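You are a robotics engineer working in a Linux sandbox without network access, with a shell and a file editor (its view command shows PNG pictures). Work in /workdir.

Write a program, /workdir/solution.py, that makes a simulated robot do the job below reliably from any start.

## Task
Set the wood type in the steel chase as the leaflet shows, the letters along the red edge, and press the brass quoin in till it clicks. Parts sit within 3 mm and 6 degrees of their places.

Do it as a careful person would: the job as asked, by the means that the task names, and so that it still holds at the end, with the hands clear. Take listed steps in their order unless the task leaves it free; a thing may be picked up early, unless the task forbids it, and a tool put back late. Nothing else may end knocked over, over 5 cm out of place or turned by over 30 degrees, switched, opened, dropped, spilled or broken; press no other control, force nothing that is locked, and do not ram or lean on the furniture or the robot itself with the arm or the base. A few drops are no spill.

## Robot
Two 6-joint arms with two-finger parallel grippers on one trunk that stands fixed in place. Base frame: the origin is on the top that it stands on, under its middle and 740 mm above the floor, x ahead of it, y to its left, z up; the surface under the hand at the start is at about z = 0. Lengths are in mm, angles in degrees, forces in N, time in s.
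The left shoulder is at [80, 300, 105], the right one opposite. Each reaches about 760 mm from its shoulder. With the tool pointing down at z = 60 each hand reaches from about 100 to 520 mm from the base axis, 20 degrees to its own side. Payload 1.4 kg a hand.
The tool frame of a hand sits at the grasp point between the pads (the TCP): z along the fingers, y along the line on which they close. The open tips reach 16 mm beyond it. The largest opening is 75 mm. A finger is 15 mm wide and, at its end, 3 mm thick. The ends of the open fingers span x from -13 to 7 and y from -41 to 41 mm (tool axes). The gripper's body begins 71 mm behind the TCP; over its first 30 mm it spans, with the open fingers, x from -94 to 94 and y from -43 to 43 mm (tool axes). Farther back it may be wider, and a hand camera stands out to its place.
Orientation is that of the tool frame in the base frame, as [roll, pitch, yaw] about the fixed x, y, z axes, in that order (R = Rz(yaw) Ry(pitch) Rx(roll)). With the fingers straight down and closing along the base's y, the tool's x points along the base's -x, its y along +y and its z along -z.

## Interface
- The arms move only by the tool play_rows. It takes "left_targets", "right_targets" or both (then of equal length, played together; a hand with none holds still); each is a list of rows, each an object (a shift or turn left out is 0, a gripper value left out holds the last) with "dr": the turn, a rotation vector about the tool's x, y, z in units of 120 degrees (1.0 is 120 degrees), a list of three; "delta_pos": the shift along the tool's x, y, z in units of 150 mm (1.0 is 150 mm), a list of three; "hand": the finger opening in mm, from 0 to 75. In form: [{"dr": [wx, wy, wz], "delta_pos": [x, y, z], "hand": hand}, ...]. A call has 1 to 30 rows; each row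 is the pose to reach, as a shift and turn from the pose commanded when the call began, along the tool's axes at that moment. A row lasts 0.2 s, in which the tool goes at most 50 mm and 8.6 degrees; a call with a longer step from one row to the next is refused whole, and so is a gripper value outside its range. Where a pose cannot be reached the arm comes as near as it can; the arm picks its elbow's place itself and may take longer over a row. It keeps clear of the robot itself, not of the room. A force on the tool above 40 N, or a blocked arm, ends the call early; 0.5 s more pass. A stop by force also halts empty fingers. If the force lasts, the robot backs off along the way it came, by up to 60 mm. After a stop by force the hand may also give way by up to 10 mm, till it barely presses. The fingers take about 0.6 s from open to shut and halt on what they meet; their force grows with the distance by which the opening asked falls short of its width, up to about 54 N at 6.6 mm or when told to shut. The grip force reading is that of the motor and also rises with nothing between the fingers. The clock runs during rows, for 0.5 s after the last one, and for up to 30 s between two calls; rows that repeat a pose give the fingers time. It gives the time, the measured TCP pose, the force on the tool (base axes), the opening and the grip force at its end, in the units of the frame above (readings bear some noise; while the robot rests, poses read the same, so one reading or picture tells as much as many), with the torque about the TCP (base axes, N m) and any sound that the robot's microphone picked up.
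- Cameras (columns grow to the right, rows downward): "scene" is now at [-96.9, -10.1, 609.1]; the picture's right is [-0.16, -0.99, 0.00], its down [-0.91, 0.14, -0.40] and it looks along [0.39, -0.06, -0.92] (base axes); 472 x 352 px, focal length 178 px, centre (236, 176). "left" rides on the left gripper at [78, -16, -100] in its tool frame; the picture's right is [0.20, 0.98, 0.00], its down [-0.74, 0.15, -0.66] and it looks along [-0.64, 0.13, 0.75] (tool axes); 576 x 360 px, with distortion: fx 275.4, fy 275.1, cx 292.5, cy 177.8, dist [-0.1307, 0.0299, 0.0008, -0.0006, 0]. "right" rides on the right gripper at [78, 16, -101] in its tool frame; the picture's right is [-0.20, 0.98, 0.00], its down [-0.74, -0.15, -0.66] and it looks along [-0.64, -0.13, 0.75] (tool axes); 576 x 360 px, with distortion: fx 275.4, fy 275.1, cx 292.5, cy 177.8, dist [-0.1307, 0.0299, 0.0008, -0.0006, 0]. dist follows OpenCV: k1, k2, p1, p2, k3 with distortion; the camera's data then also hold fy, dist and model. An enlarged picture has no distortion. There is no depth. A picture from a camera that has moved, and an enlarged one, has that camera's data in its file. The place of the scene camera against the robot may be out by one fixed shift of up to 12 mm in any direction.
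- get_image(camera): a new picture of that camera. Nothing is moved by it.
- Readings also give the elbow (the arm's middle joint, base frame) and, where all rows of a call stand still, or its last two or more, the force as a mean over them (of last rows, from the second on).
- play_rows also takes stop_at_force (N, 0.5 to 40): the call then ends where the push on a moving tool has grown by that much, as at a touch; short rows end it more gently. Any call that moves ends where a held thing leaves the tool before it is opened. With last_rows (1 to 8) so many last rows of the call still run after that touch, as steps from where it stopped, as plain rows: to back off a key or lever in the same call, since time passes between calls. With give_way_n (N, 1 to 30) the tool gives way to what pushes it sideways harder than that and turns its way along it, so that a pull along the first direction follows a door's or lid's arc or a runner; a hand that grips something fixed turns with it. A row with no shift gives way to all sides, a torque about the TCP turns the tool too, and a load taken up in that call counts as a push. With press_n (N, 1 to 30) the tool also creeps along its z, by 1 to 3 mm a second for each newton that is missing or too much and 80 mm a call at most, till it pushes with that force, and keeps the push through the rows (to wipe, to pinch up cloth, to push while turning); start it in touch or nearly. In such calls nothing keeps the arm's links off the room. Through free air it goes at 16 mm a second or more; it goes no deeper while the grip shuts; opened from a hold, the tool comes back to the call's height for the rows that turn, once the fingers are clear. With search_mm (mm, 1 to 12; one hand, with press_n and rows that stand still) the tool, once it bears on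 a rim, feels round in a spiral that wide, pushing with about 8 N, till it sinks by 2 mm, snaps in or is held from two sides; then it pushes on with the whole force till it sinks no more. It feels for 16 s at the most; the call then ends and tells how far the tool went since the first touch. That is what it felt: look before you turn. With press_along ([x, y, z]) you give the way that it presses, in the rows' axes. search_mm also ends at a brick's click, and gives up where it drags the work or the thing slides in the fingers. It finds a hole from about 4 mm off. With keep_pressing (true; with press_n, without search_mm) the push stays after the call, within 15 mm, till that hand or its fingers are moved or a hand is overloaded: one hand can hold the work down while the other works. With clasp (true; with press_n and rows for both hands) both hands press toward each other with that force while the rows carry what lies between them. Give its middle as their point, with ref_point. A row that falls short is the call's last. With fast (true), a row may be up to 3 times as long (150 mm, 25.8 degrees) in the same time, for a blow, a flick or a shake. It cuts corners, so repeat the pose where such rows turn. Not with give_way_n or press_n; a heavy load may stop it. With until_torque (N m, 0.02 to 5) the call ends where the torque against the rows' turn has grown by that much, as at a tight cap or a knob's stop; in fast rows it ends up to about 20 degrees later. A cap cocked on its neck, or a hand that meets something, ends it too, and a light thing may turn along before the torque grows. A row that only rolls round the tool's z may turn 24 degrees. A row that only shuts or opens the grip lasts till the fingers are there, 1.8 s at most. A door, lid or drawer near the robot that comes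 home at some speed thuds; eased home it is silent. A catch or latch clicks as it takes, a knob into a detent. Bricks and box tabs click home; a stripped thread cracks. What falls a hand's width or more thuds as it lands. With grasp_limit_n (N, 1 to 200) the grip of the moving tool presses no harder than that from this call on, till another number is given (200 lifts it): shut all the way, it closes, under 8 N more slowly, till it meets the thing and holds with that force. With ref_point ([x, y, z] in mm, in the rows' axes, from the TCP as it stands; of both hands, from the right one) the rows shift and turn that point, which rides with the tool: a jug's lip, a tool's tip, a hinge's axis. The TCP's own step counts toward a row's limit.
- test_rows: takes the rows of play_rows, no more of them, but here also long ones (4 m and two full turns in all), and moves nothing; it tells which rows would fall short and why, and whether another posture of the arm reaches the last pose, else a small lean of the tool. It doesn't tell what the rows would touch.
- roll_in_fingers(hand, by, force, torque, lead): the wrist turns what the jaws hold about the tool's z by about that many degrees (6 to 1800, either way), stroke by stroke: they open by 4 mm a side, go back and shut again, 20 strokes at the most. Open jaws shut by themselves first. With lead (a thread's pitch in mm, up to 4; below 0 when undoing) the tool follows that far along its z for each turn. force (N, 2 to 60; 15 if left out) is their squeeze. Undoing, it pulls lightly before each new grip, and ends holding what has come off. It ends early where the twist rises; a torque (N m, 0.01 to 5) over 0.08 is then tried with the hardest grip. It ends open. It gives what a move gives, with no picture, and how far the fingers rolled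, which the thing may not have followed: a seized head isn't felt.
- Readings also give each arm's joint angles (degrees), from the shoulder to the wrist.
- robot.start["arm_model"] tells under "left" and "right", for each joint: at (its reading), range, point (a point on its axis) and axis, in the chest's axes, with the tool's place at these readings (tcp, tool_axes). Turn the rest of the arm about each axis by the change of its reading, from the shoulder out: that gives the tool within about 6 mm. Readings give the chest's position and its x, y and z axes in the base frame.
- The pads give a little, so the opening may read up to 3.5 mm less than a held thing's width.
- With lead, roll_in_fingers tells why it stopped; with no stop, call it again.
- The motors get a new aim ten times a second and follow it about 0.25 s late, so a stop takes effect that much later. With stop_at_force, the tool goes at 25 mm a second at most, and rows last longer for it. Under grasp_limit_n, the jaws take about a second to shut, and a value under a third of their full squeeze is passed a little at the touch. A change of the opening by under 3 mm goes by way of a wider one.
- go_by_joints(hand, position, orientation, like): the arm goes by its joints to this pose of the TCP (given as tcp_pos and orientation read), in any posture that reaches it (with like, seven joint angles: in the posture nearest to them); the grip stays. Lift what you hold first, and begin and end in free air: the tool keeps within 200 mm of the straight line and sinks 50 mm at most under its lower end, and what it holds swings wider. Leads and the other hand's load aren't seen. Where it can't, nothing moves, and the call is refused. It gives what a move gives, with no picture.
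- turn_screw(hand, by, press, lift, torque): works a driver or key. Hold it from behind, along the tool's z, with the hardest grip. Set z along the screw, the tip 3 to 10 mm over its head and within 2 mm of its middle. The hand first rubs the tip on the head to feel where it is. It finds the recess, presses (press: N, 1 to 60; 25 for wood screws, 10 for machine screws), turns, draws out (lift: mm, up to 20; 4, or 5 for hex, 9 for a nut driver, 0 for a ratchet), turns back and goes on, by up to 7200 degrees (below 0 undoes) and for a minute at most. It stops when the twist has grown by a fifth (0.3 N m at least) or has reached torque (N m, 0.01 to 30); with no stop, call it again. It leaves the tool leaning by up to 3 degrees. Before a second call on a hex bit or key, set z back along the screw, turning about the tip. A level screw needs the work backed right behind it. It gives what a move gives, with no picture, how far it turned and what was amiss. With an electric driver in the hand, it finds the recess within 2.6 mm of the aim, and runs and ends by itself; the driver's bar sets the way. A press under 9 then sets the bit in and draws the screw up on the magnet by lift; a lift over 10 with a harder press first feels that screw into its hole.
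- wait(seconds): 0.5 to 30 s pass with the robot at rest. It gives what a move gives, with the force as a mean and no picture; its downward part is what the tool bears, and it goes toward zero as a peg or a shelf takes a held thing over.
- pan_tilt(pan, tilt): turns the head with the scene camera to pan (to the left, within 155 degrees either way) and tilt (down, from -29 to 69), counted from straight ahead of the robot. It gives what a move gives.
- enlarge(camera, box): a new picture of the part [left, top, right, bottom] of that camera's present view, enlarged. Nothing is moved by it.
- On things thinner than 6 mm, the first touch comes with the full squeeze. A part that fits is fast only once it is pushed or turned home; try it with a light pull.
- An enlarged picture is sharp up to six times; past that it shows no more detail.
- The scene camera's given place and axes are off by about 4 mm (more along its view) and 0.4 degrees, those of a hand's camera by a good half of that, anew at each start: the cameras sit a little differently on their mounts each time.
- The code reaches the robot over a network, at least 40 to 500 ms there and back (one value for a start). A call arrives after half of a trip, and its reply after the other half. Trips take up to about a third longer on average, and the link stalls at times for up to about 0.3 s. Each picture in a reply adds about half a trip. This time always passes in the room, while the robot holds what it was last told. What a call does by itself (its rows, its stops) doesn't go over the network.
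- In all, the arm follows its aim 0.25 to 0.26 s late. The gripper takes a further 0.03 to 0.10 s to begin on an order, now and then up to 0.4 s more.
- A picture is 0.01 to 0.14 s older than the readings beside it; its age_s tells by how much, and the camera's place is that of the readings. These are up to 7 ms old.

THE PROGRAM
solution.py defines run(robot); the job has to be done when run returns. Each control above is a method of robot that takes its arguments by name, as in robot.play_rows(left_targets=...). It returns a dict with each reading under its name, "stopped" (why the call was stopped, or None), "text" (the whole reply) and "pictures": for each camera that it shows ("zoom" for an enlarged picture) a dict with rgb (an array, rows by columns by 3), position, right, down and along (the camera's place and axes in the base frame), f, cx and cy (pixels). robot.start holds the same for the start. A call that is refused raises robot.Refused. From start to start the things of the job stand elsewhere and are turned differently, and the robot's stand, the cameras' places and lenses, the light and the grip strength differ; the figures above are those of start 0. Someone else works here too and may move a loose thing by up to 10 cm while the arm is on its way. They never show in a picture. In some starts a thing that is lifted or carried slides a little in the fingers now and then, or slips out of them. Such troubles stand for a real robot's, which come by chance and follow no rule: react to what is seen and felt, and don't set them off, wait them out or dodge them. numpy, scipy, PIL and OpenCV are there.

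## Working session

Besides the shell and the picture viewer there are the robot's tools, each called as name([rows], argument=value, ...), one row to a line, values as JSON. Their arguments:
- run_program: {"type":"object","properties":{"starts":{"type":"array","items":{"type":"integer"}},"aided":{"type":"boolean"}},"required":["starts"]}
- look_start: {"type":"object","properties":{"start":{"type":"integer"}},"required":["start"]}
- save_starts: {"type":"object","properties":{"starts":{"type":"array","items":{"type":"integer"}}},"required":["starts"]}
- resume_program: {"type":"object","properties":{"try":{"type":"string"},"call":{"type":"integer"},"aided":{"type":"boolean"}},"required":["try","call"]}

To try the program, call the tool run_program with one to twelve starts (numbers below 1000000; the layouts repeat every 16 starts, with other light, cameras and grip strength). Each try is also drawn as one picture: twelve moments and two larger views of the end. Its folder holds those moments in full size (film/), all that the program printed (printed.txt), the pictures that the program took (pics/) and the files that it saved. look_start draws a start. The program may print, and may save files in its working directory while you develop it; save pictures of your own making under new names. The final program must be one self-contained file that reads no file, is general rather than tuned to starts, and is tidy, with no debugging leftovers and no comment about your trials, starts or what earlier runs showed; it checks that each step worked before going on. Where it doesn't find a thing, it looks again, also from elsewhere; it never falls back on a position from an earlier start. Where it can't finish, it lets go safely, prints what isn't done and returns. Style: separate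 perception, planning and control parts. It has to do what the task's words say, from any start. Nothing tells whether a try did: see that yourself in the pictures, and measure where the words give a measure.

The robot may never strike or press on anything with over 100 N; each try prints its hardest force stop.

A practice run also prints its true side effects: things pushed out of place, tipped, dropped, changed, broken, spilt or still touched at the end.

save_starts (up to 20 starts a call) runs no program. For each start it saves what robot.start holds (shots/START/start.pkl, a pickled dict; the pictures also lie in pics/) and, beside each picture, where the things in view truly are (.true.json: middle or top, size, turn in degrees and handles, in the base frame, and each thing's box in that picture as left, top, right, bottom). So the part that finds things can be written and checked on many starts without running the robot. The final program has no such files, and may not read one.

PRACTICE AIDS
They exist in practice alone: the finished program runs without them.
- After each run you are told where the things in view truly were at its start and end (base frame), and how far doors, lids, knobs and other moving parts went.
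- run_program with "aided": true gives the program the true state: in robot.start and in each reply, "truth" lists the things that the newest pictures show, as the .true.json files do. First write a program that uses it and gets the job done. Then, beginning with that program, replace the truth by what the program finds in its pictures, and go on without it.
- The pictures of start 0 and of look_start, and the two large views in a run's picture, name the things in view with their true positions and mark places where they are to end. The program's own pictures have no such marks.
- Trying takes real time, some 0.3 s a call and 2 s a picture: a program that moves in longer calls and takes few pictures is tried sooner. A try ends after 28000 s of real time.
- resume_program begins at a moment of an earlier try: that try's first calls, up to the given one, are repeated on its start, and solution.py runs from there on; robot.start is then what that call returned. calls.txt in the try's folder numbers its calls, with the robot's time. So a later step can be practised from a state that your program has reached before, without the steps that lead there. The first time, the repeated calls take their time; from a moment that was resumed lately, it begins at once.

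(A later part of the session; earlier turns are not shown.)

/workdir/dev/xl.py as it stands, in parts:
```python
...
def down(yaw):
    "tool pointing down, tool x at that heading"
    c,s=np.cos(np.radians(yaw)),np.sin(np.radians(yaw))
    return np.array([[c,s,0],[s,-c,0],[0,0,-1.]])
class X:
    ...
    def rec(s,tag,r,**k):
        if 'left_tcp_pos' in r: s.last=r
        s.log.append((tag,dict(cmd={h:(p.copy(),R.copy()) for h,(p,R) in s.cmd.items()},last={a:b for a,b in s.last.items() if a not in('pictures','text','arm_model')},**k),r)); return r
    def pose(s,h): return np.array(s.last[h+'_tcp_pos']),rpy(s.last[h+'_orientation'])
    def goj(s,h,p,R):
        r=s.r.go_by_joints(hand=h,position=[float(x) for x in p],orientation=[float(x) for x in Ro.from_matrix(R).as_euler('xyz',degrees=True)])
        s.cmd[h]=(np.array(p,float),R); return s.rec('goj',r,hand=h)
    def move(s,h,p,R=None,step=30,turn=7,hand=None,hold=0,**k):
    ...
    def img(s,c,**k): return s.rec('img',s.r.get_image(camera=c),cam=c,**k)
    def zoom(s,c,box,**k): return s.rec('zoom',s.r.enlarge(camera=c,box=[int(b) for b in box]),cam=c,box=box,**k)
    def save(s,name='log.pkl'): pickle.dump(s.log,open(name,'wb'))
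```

View /workdir/pics/a.png

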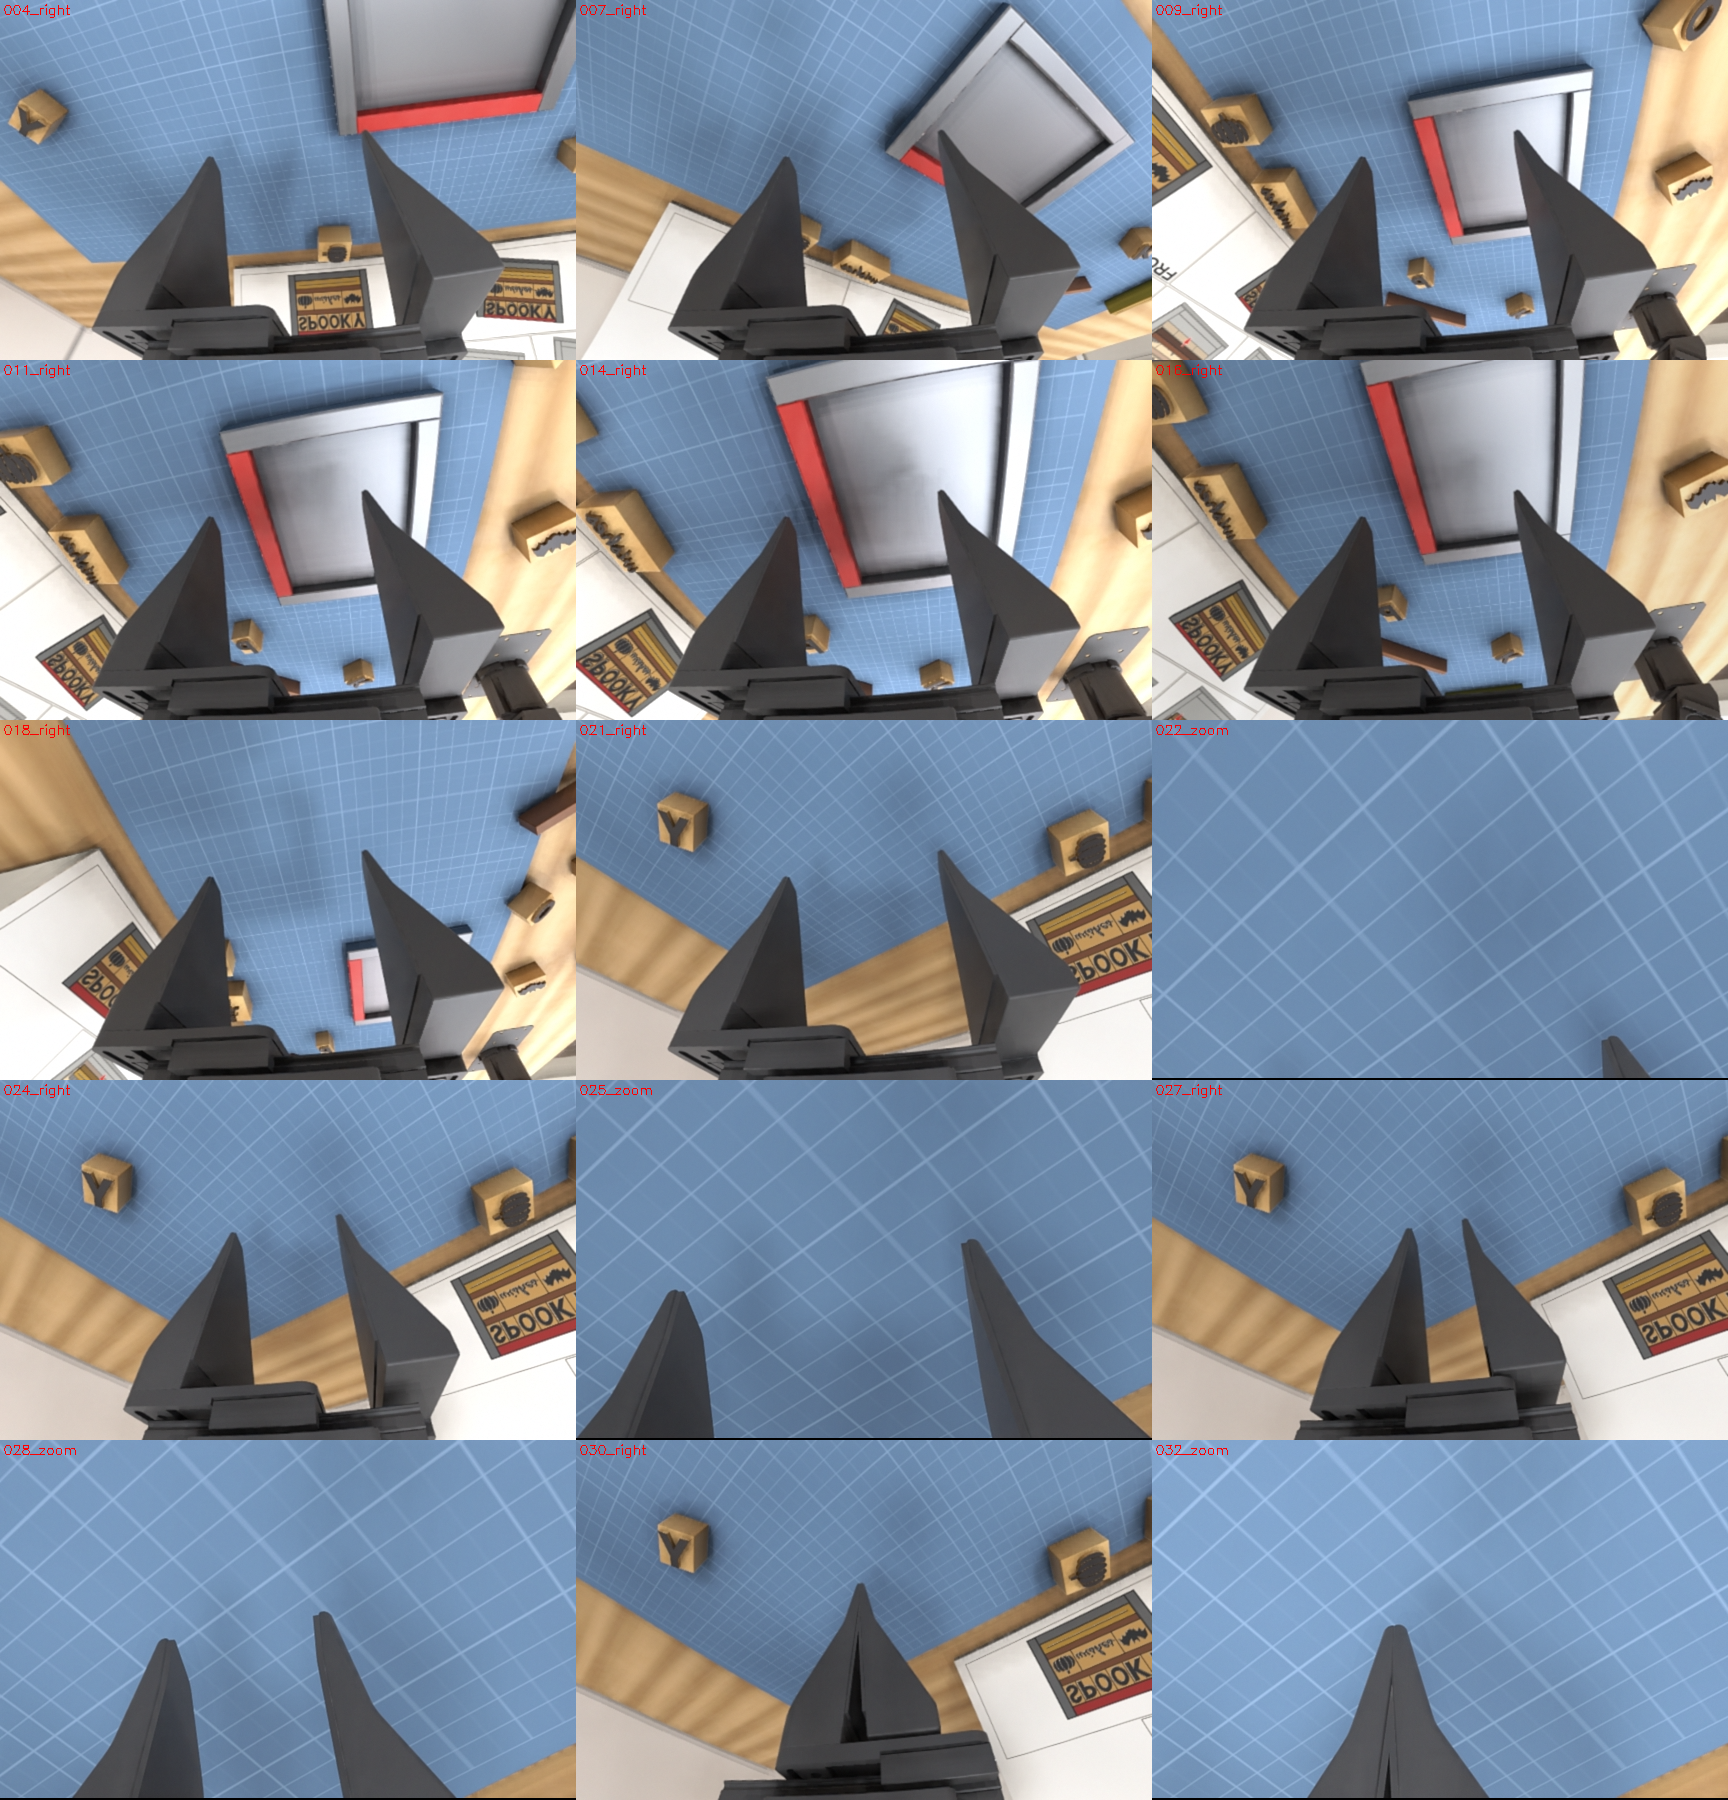

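```bash
cd /workdir; cat > dev/g0.py <<'E'
import numpy as np, cv2, pickle
from scipy.spatial.transform import Rotation as Ro
class Cam:
    def __init__(s,p):
        s.rgb=p['rgb']; s.pos=np.array(p['position'],float)
        R=np.array([p['right'],p['down'],p['along']],float).T
        u,_,vt=np.linalg.svd(R); s.R=u@vt
        s.fx=p['f']; s.fy=p.get('fy',p['f']); s.cx=p['cx']; s.cy=p['cy']
        s.dist=np.array(p.get('dist',np.zeros(5)),float)
    def pix(s,Q):
        x=Q[...,0]/Q[...,2]; y=Q[...,1]/Q[...,2]
        k1,k2,p1,p2,k3=s.dist; r2=x*x+y*y; g=1+r2*(k1+r2*(k2+r2*k3))
        return np.stack([s.fx*(x*g+2*p1*x*y+p2*(r2+2*x*x))+s.cx-OFF, s.fy*(y*g+p1*(r2+2*y*y)+2*p2*x*y)+s.cy-OFF],-1)
    def proj(s,P): return s.pix((np.asarray(P,float)-s.pos)@s.R)
    def rays(s,uv):
        uv=np.asarray(uv,float); xd=(uv[...,0]+OFF-s.cx)/s.fx; yd=(uv[...,1]+OFF-s.cy)/s.fy; x,y=xd,yd
        k1,k2,p1,p2,k3=s.dist
        for _ in range(12):
            r2=x*x+y*y; g=1+r2*(k1+r2*(k2+r2*k3))
            x,y=(xd-2*p1*x*y-p2*(r2+2*x*x))/g,(yd-p1*(r2+2*y*y)-2*p2*x*y)/g
        return np.stack([x,y,np.ones_like(x)],-1)
    def top(s,x0,x1,y0,y1,z,res):
        "top view: rows go toward -x, columns toward -y"
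        X,Y=np.meshgrid(np.arange(x1,x0,-res),np.arange(y1,y0,-res),indexing='ij')
        uv=s.proj(np.stack([X,Y,np.full_like(X,z,dtype=float)],-1)).astype(np.float32)
        return cv2.remap(s.rgb,uv[...,0],uv[...,1],cv2.INTER_CUBIC)
OFF=0.5
def ridges(cam):
    im=cam.rgb.astype(np.float32)
    sm=cv2.GaussianBlur(im,(0,0),1.0)
    blue=(sm[...,2]>1.15*sm[...,0])&(sm[...,1]>1.06*sm[...,0])&(sm[...,2]>50)
    blue=cv2.erode(blue.astype(np.uint8),np.ones((7,7)),borderValue=0)>0
    g=np.log(cv2.GaussianBlur(im.mean(2),(0,0),1.0)+5)
    k=dict(ddepth=cv2.CV_32F,ksize=3)
    gx=cv2.Sobel(g,dx=1,dy=0,scale=1/8,**k);gy=cv2.Sobel(g,dx=0,dy=1,scale=1/8,**k)
    a=cv2.Sobel(g,dx=2,dy=0,scale=1/4,**k);c=cv2.Sobel(g,dx=0,dy=2,scale=1/4,**k);b=cv2.Sobel(g,dx=1,dy=1,scale=1/4,**k)
    root=np.sqrt((a-c)**2/4+b*b); lam=(a+c)/2-root; oth=(a+c)/2+root
    A,B=cv2.GaussianBlur((a-c)/2,(0,0),1.5),cv2.GaussianBlur(b,(0,0),1.5)
    th=0.5*np.arctan2(-B,-A); nx,ny=np.cos(th),np.sin(th)
    t=-(gx*nx+gy*ny)/np.minimum(lam,-1e-6)
    ok=blue&(lam<-0.006)&(np.abs(t)<0.6)&(np.abs(oth)<-0.5*lam)
    v,u=np.nonzero(ok)
    n=np.stack([nx[ok],ny[ok]],1); p=np.stack([u,v],1)+t[ok][:,None]*n
    return p,n,-lam[ok]
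def gridpose(cam,pitch=10.,z=6.,verbose=False):
    p,n,w=ridges(cam)
    r=cam.rays(p); r2=cam.rays(p+np.stack([-n[:,1],n[:,0]],1))
    N=np.cross(r,r2); N/=np.linalg.norm(N,axis=1)[:,None]
    R=cam.R.copy()
    for sc in (.15,.1,.07,.05,.04,.04,.03,.03):
        Nw=N@R.T; fam=(np.abs(Nw[:,1])<np.abs(Nw[:,0])).astype(int)  # line direction
        e=np.eye(3)[fam]; res=(Nw*e).sum(1); J=np.cross(Nw,e)
        ww=np.minimum(w,.03)/(1+(res/sc)**2)**2
        R=Ro.from_rotvec(-np.linalg.solve(J.T@(J*ww[:,None]),J.T@(ww*res))).as_matrix()@R
    keep=np.abs(res)<.08; r=r[keep]; fam=fam[keep]; w=w[keep]; ax=1-fam
    d=r@R.T; u=d[np.arange(len(d)),ax]/-d[:,2]
    h0=cam.pos[2]-z; hs=h0*np.exp(np.linspace(-.25,.25,251))
    near=np.exp(-(np.linalg.norm(d[:,:2]/d[:,2:]-np.median(d[:,:2]/d[:,2:],0),axis=1)/.5)**2)
    S=np.stack([np.exp(2j*np.pi*np.outer(hs,u[ax==k])/pitch)@near[ax==k] for k in (0,1)],1)
    i=np.abs(S).sum(1).argmax(); C=np.array([*(-np.angle(S[i])*pitch/2/np.pi),hs[i]])
    for sc in (2,1.5,1,.7,.5,.4,.3,.3):
        d=r@R.T; e=np.eye(3)[ax]; u=(d*e).sum(1)/-d[:,2]; X=C[ax]+C[2]*u; res=(X+pitch/2)%pitch-pitch/2
        gd=C[2]*(e+u[:,None]*[0,0,1])/-d[:,2:]
        J=np.hstack([np.cross(d,gd),e[:,:2],u[:,None]])
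        mmpx=np.linalg.norm(gd,axis=1)/cam.fx
        ww=(near if sc>1 else 1)/(1+(res/mmpx/sc)**2)**2/mmpx**2
        H=J.T@(J*ww[:,None]); st=-np.linalg.solve(H,J.T@(ww*res))
        R=Ro.from_rotvec(st[:3]).as_matrix()@R; C=C+st[3:]
    inl=np.abs(res/mmpx)<.7
    bold=[]
    for k in (0,1):
        m=inl&(ax==k); idx=np.round(X[m]/pitch).astype(int)%5
        b=np.array([np.mean(w[m][idx==j]) if (idx==j).any() else 0 for j in range(5)]); bold.append(np.round(b/b.max(),2))
        C[k]-=pitch*b.argmax()
    return R,C+[0,0,z],dict(n=len(r),inl=inl.mean(),rms=np.sqrt(np.mean((res/mmpx)[inl]**2)),bold=bold,cov=np.linalg.inv(H)*.25**2)
E
cat > dev/t1.py <<'E'
from g0 import *
np.set_printoptions(suppress=True,precision=2,linewidth=200)
log=pickle.load(open('/workdir/runs/004_start2/log.pkl','rb'))
k=0
for tag,m,r in log:
    if tag in('img','zoom'):
        cam=Cam(list(r['pictures'].values())[0])
        R,C,info=gridpose(cam)
        d=C-cam.pos; d[:2]=(d[:2]-[15,-5]*np.array(-1)+25)%50-25
        print(tag,cam.pos,d,Ro.from_matrix(R@cam.R.T).as_rotvec(degrees=True),info['n'],round(info['inl'],2),round(info['rms'],2),info['bold'],np.sqrt(np.diag(info['cov']))*[57,57,57,1,1,1])
E
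cd dev; time python3 t1.py
python3 -c "
from g0 import *
import json
ims=[]
for k in (7,8):
    p=json.load(open(f'../runs/003_start0/pics/00{k}_zoom.json')); p['rgb']=cv2.imread(f'../runs/003_start0/pics/00{k}_zoom.png')
    ims.append(Cam(p).top(140,490,-530,320,6,.5))
cv2.imwrite('../pics/a.png',np.maximum(*ims))
"
```

```text
img [ 225.1 -183.6  200.2] [-0.47  1.24 -3.35] [-1.37  0.59  0.43] 7338 0.98 0.23 [array([0.61, 0.59, 0.64, 1.  , 0.59], dtype=float32), array([0.56, 0.22, 1.  , 0.85, 0.74], dtype=float32)] [0.   0.01 0.   0.03 0.02 0.02]
img [220.7 -86.1 181.3] [-0.22  0.57 -4.84] [-1.83  0.14  0.46] 6423 0.98 0.24 [array([0.61, 0.62, 0.63, 1.  , 0.6 ], dtype=float32), array([0.75, 0.54, 0.75, 1.  , 0.94], dtype=float32)] [0.   0.01 0.   0.02 0.02 0.02]
img [ 234.1 -144.9  180.5] [-1.3  -0.11 -2.77] [-2.07 -0.22  0.3 ] 7617 0.98 0.25 [array([0.61, 0.6 , 0.56, 1.  , 0.61], dtype=float32), array([1.  , 0.86, 0.81, 0.56, 0.53], dtype=float32)] [0.   0.01 0.   0.02 0.02 0.01]
img [ 283.6 -140.1  180.3] [-1.28 -1.98 -1.26] [-2.33 -0.58  0.31] 5220 0.95 0.26 [array([0.61, 0.6 , 0.59, 1.  , 0.61], dtype=float32), array([0.75, 0.39, 0.27, 1.  , 0.82], dtype=float32)] [0.01 0.01 0.   0.02 0.02 0.01]
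img [ 274.7 -112.   162. ] [-0.98 -2.3  -1.69] [-2.42 -0.74  0.44] 4625 0.94 0.27 [array([0.6 , 0.62, 0.61, 0.58, 1.  ], dtype=float32), array([1.  , 0.67, 0.78, 0.42, 0.62], dtype=float32)] [0.01 0.01 0.   0.02 0.02 0.01]
img [275.5 -82.  146.7] [-1.02 -2.8  -2.19] [-2.45 -0.89  0.41] 4280 0.94 0.27 [array([0.61, 0.64, 0.62, 0.58, 1.  ], dtype=float32), array([0.47, 0.67, 1.  , 0.74, 0.8 ], dtype=float32)] [0.01 0.01 0.   0.02 0.02 0.01]
img [275.7 -79.4 178.9] [-1.35 -1.73 -2.75] [-2.35 -0.98  0.4 ] 4096 0.95 0.27 [array([0.6 , 0.65, 0.63, 0.59, 1.  ], dtype=float32), array([0.51, 0.68, 1.  , 0.83, 0.76], dtype=float32)] [0.01 0.01 0.   0.04 0.03 0.01]
img [ 336.3 -275.9  179.7] [-2.11 -0.85 -0.68] [-1.8   0.25  0.61] 8018 0.97 0.23 [array([0.58, 0.57, 0.59, 1.  , 0.57], dtype=float32), array([0.23, 1.  , 0.82, 0.82, 0.72], dtype=float32)] [0.01 0.01 0.   0.02 0.02 0.01]
img [ 291.9 -145.5  178.5] [-0.65  2.45 -4.29] [-1.16  0.67  0.76] 8172 0.98 0.22 [array([0.56, 0.55, 1.  , 0.55, 0.55], dtype=float32), array([0.93, 0.74, 0.55, 0.23, 1.  ], dtype=float32)] [0.01 0.01 0.   0.02 0.02 0.01]
zoom [ 291.9 -145.5  178.5] [-0.7  -7.25 -4.42] [-1.29  0.64  0.75] 8303 0.76 0.24 [array([0.71, 0.71, 1.  , 0.76, 0.74], dtype=float32), array([0.88, 0.68, 0.  , 0.32, 1.  ])] [0.01 0.01 0.   0.02 0.03 0.01]
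img [ 292.3 -145.1  178.6] [-0.57  2.64 -4.43] [-1.18  0.65  0.78] 8217 0.98 0.23 [array([0.56, 0.56, 1.  , 0.56, 0.55], dtype=float32), array([0.93, 0.74, 0.54, 0.23, 1.  ], dtype=float32)] [0.01 0.01 0.   0.02 0.02 0.01]
zoom [ 292.3 -145.1  178.6] [-0.69 -7.29 -4.69] [-1.24  0.6   0.78] 8115 0.76 0.24 [array([0.69, 0.72, 1.  , 0.7 , 0.7 ], dtype=float32), array([1.  , 0.69, 0.51, 0.  , 0.24])] [0.01 0.01 0.   0.01 0.02 0.02]
img [ 292.2 -145.1  178.6] [-0.45  2.58 -4.43] [-1.17  0.66  0.76] 8298 0.98 0.22 [array([0.56, 0.56, 1.  , 0.56, 0.56], dtype=float32), array([0.93, 0.73, 0.53, 0.21, 1.  ], dtype=float32)] [0.01 0.01 0.   0.02 0.02 0.01]
zoom [ 292.2 -145.1  178.6] [-0.62 -7.39 -4.69] [-1.23  0.59  0.76] 8181 0.79 0.25 [array([0.71, 0.74, 1.  , 0.72, 0.73], dtype=float32), array([1.  , 0.67, 0.47, 0.16, 0.34], dtype=float32)] [0.01 0.   0.   0.01 0.02 0.02]
img [ 292.2 -145.1  178.6] [-0.48  2.56 -4.45] [-1.18  0.65  0.75] 8437 0.98 0.22 [array([0.56, 0.56, 1.  , 0.56, 0.56], dtype=float32), array([0.91, 0.74, 0.54, 0.22, 1.  ], dtype=float32)] [0.01 0.01 0.   0.02 0.02 0.01]
zoom [ 292.2 -145.1  178.6] [-0.7  -7.45 -4.8 ] [-1.23  0.56  0.76] 8580 0.81 0.25 [array([0.74, 0.77, 1.  , 0.76, 0.76], dtype=float32), array([1.  , 0.68, 0.49, 0.  , 0.4 ])] [0.   0.   0.   0.01 0.02 0.02]
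real	0m1.595s
user	0m2.716s
sys	0m0.169s
```

View /workdir/pics/a.png

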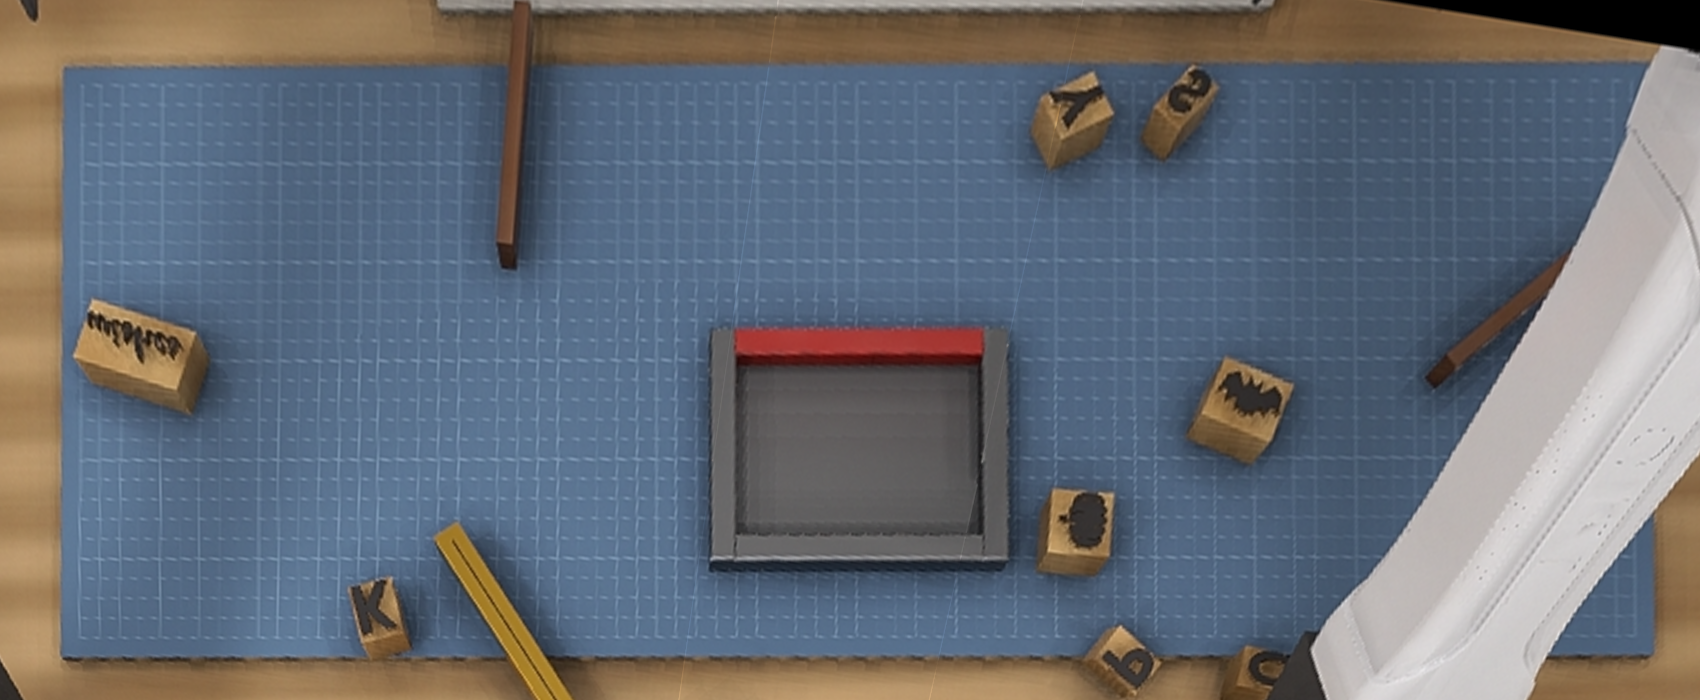

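```bash
cd /workdir; cat > solution.py <<'E'
import sys,os,time
sys.path.insert(0,'/workdir/dev')
from xl import *
from g0 import Cam
def run(robot):
    x=X(robot); t0=time.time()
    h='right'
    sc=Cam(robot.start['pictures']['scene'])
    # finger shape
    for yaw,o in ((180,30),(-90,30),(-135,30)):
        x.goj(h,[230,-100,150],down(yaw)); x.move(h,[230,-100,150],hand=o)
        u,v=sc.proj(x.pose(h)[0]+[0,0,10]); x.zoom('scene',[u-30,v-22,u+30,v+22],what='finger')
    R=Ro.from_euler('y',-50,degrees=True).as_matrix()@down(-90)
    x.goj(h,[330,-100,200],R);u,v=sc.proj(x.pose(h)[0]-R[:,2]*15); x.zoom('scene',[u-30,v-22,u+30,v+22],what='finger')
    R=Ro.from_euler('y',-50,degrees=True).as_matrix()@down(180)
    x.goj(h,[330,-100,200],R);u,v=sc.proj(x.pose(h)[0]-R[:,2]*15); x.zoom('scene',[u-30,v-22,u+30,v+22],what='finger')
    P=np.array([295,-140,70.]); x.goj(h,P,down(-90))
    for d in ([20,0,0],[-20,0,0],[0,20,0],[0,-20,0],[0,0,20],[0,0,-20]):
        x.move(h,P+d); x.move(h,P); x.img(h,what='hyst')
    for a in (10,-10):
        x.move(h,P,down(-90+a)); x.move(h,P,down(-90)); x.img(h,what='hyst')
    for ax in range(3):
        e=np.eye(3)[ax]
        for k in list(range(1,9))+list(range(7,-9,-1))+list(range(-7,1)):
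            x.move(h,P+e*k*1.5)
    x.move(h,P,hold=5); x.rec('wait',robot.wait(seconds=3))
    x.save(); print(time.time()-t0)
E
cat > dev/kin.py <<'E'
import numpy as np
from scipy.spatial.transform import Rotation as Ro
IDX=[0,1,3,4,5,6]
class Kin:
    def __init__(s,m,chest=(0,0,105)):
        s.at=np.array(m['at'])[IDX]; s.pt=np.array(m['point'])[IDX]+chest; s.ax=np.array(m['axis'])[IDX]; s.ax/=np.linalg.norm(s.ax,axis=1)[:,None]
        s.tcp=np.array(m['tcp'])+chest; s.R=np.array(m['tool_axes']).T; s.rng=np.array(m['range'])[IDX]
    def fk(s,q):
        R=np.eye(3); t=np.zeros(3); A=[];P=[]
        for i in range(6):
            A.append(R@s.ax[i]); P.append(R@s.pt[i]+t)
            r=Ro.from_rotvec(s.ax[i]*np.radians(q[i]-s.at[i])).as_matrix()
            t=t+R@(s.pt[i]-r@s.pt[i]); R=R@r
        p=R@s.tcp+t; A=np.array(A);P=np.array(P)
        return p,R@s.R,np.vstack([np.cross(A,p-P).T,A.T])*np.pi/180,P
    def ik(s,p,R,q):
        q=np.array(q,float)
        for _ in range(20):
            p0,R0,J,_=s.fk(q); q=q+np.linalg.solve(J,np.r_[p-p0,Ro.from_matrix(R@R0.T).as_rotvec()])
        return q
E
```

```text
(no output)
```

run_program(starts=[2])

```text
start 2: the program ran to its end; ended at 120 s after 136 calls; force stops 0; side effects: none; picture: runs/005_start2/film.png
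truly, at the start (base frame, mm): letter y block middle [266.0, -288.0, 18.0], turned 27.0 degrees; letter k block middle [262.0, 213.0, 18.0], turned -52.0 degrees; letter o block middle [158.0, -101.0, 16.0], turned -49.0 degrees; letter o block middle [182.0, 231.0, 18.0], turned -104.0 degrees; letter p block middle [365.0, 112.0, 18.0], turned -170.0 degrees; letter s block middle [107.0, -129.0, 12.0], turned -63.0 degrees; bat block middle [112.0, 33.0, 12.0], turned 25.0 degrees; word block middle [451.0, -17.0, 18.0], turned 82.0 degrees; pumpkin block middle [444.0, -93.0, 18.0], turned 172.0 degrees; spacing strip middle [383.0, 208.0, 15.0], turned 136.0 degrees; spacing strip middle [136.0, -207.0, 13.0], turned 27.0 degrees; spring quoin middle [301.0, 353.0, 16.0], turned -174.0 degrees; type project board middle [315.0, -5.0, 3.0], turned -90.0 degrees; steel chase middle [265.0, -5.0, 12.0], turned -90.0 degrees; type leaflet middle [590.0, -5.0, 133.0], turned -90.0 degrees
truly, at the end (base frame, mm): letter y block middle [266.0, -288.0, 18.0], turned 27.0 degrees; letter k block middle [262.0, 213.0, 18.0], turned -52.0 degrees; letter o block middle [158.0, -101.0, 16.0], turned -49.0 degrees; letter o block middle [182.0, 231.0, 18.0], turned -104.0 degrees; letter p block middle [365.0, 112.0, 18.0], turned -170.0 degrees; letter s block middle [107.0, -129.0, 12.0], turned -63.0 degrees; bat block middle [112.0, 33.0, 12.0], turned 25.0 degrees; word block middle [451.0, -17.0, 18.0], turned 82.0 degrees; pumpkin block middle [444.0, -93.0, 18.0], turned 172.0 degrees; spacing strip middle [383.0, 208.0, 15.0], turned 136.0 degrees; spacing strip middle [136.0, -207.0, 13.0], turned 27.0 degrees; spring quoin middle [301.0, 353.0, 16.0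], turned -174.0 degrees; steel chase middle [265.0, -5.0, 12.0], turned -90.0 degrees; type project board middle [315.0, -5.0, 3.0], turned -90.0 degrees; type leaflet middle [590.0, -5.0, 133.0], turned -90.0 degrees
95.42257118225098
```

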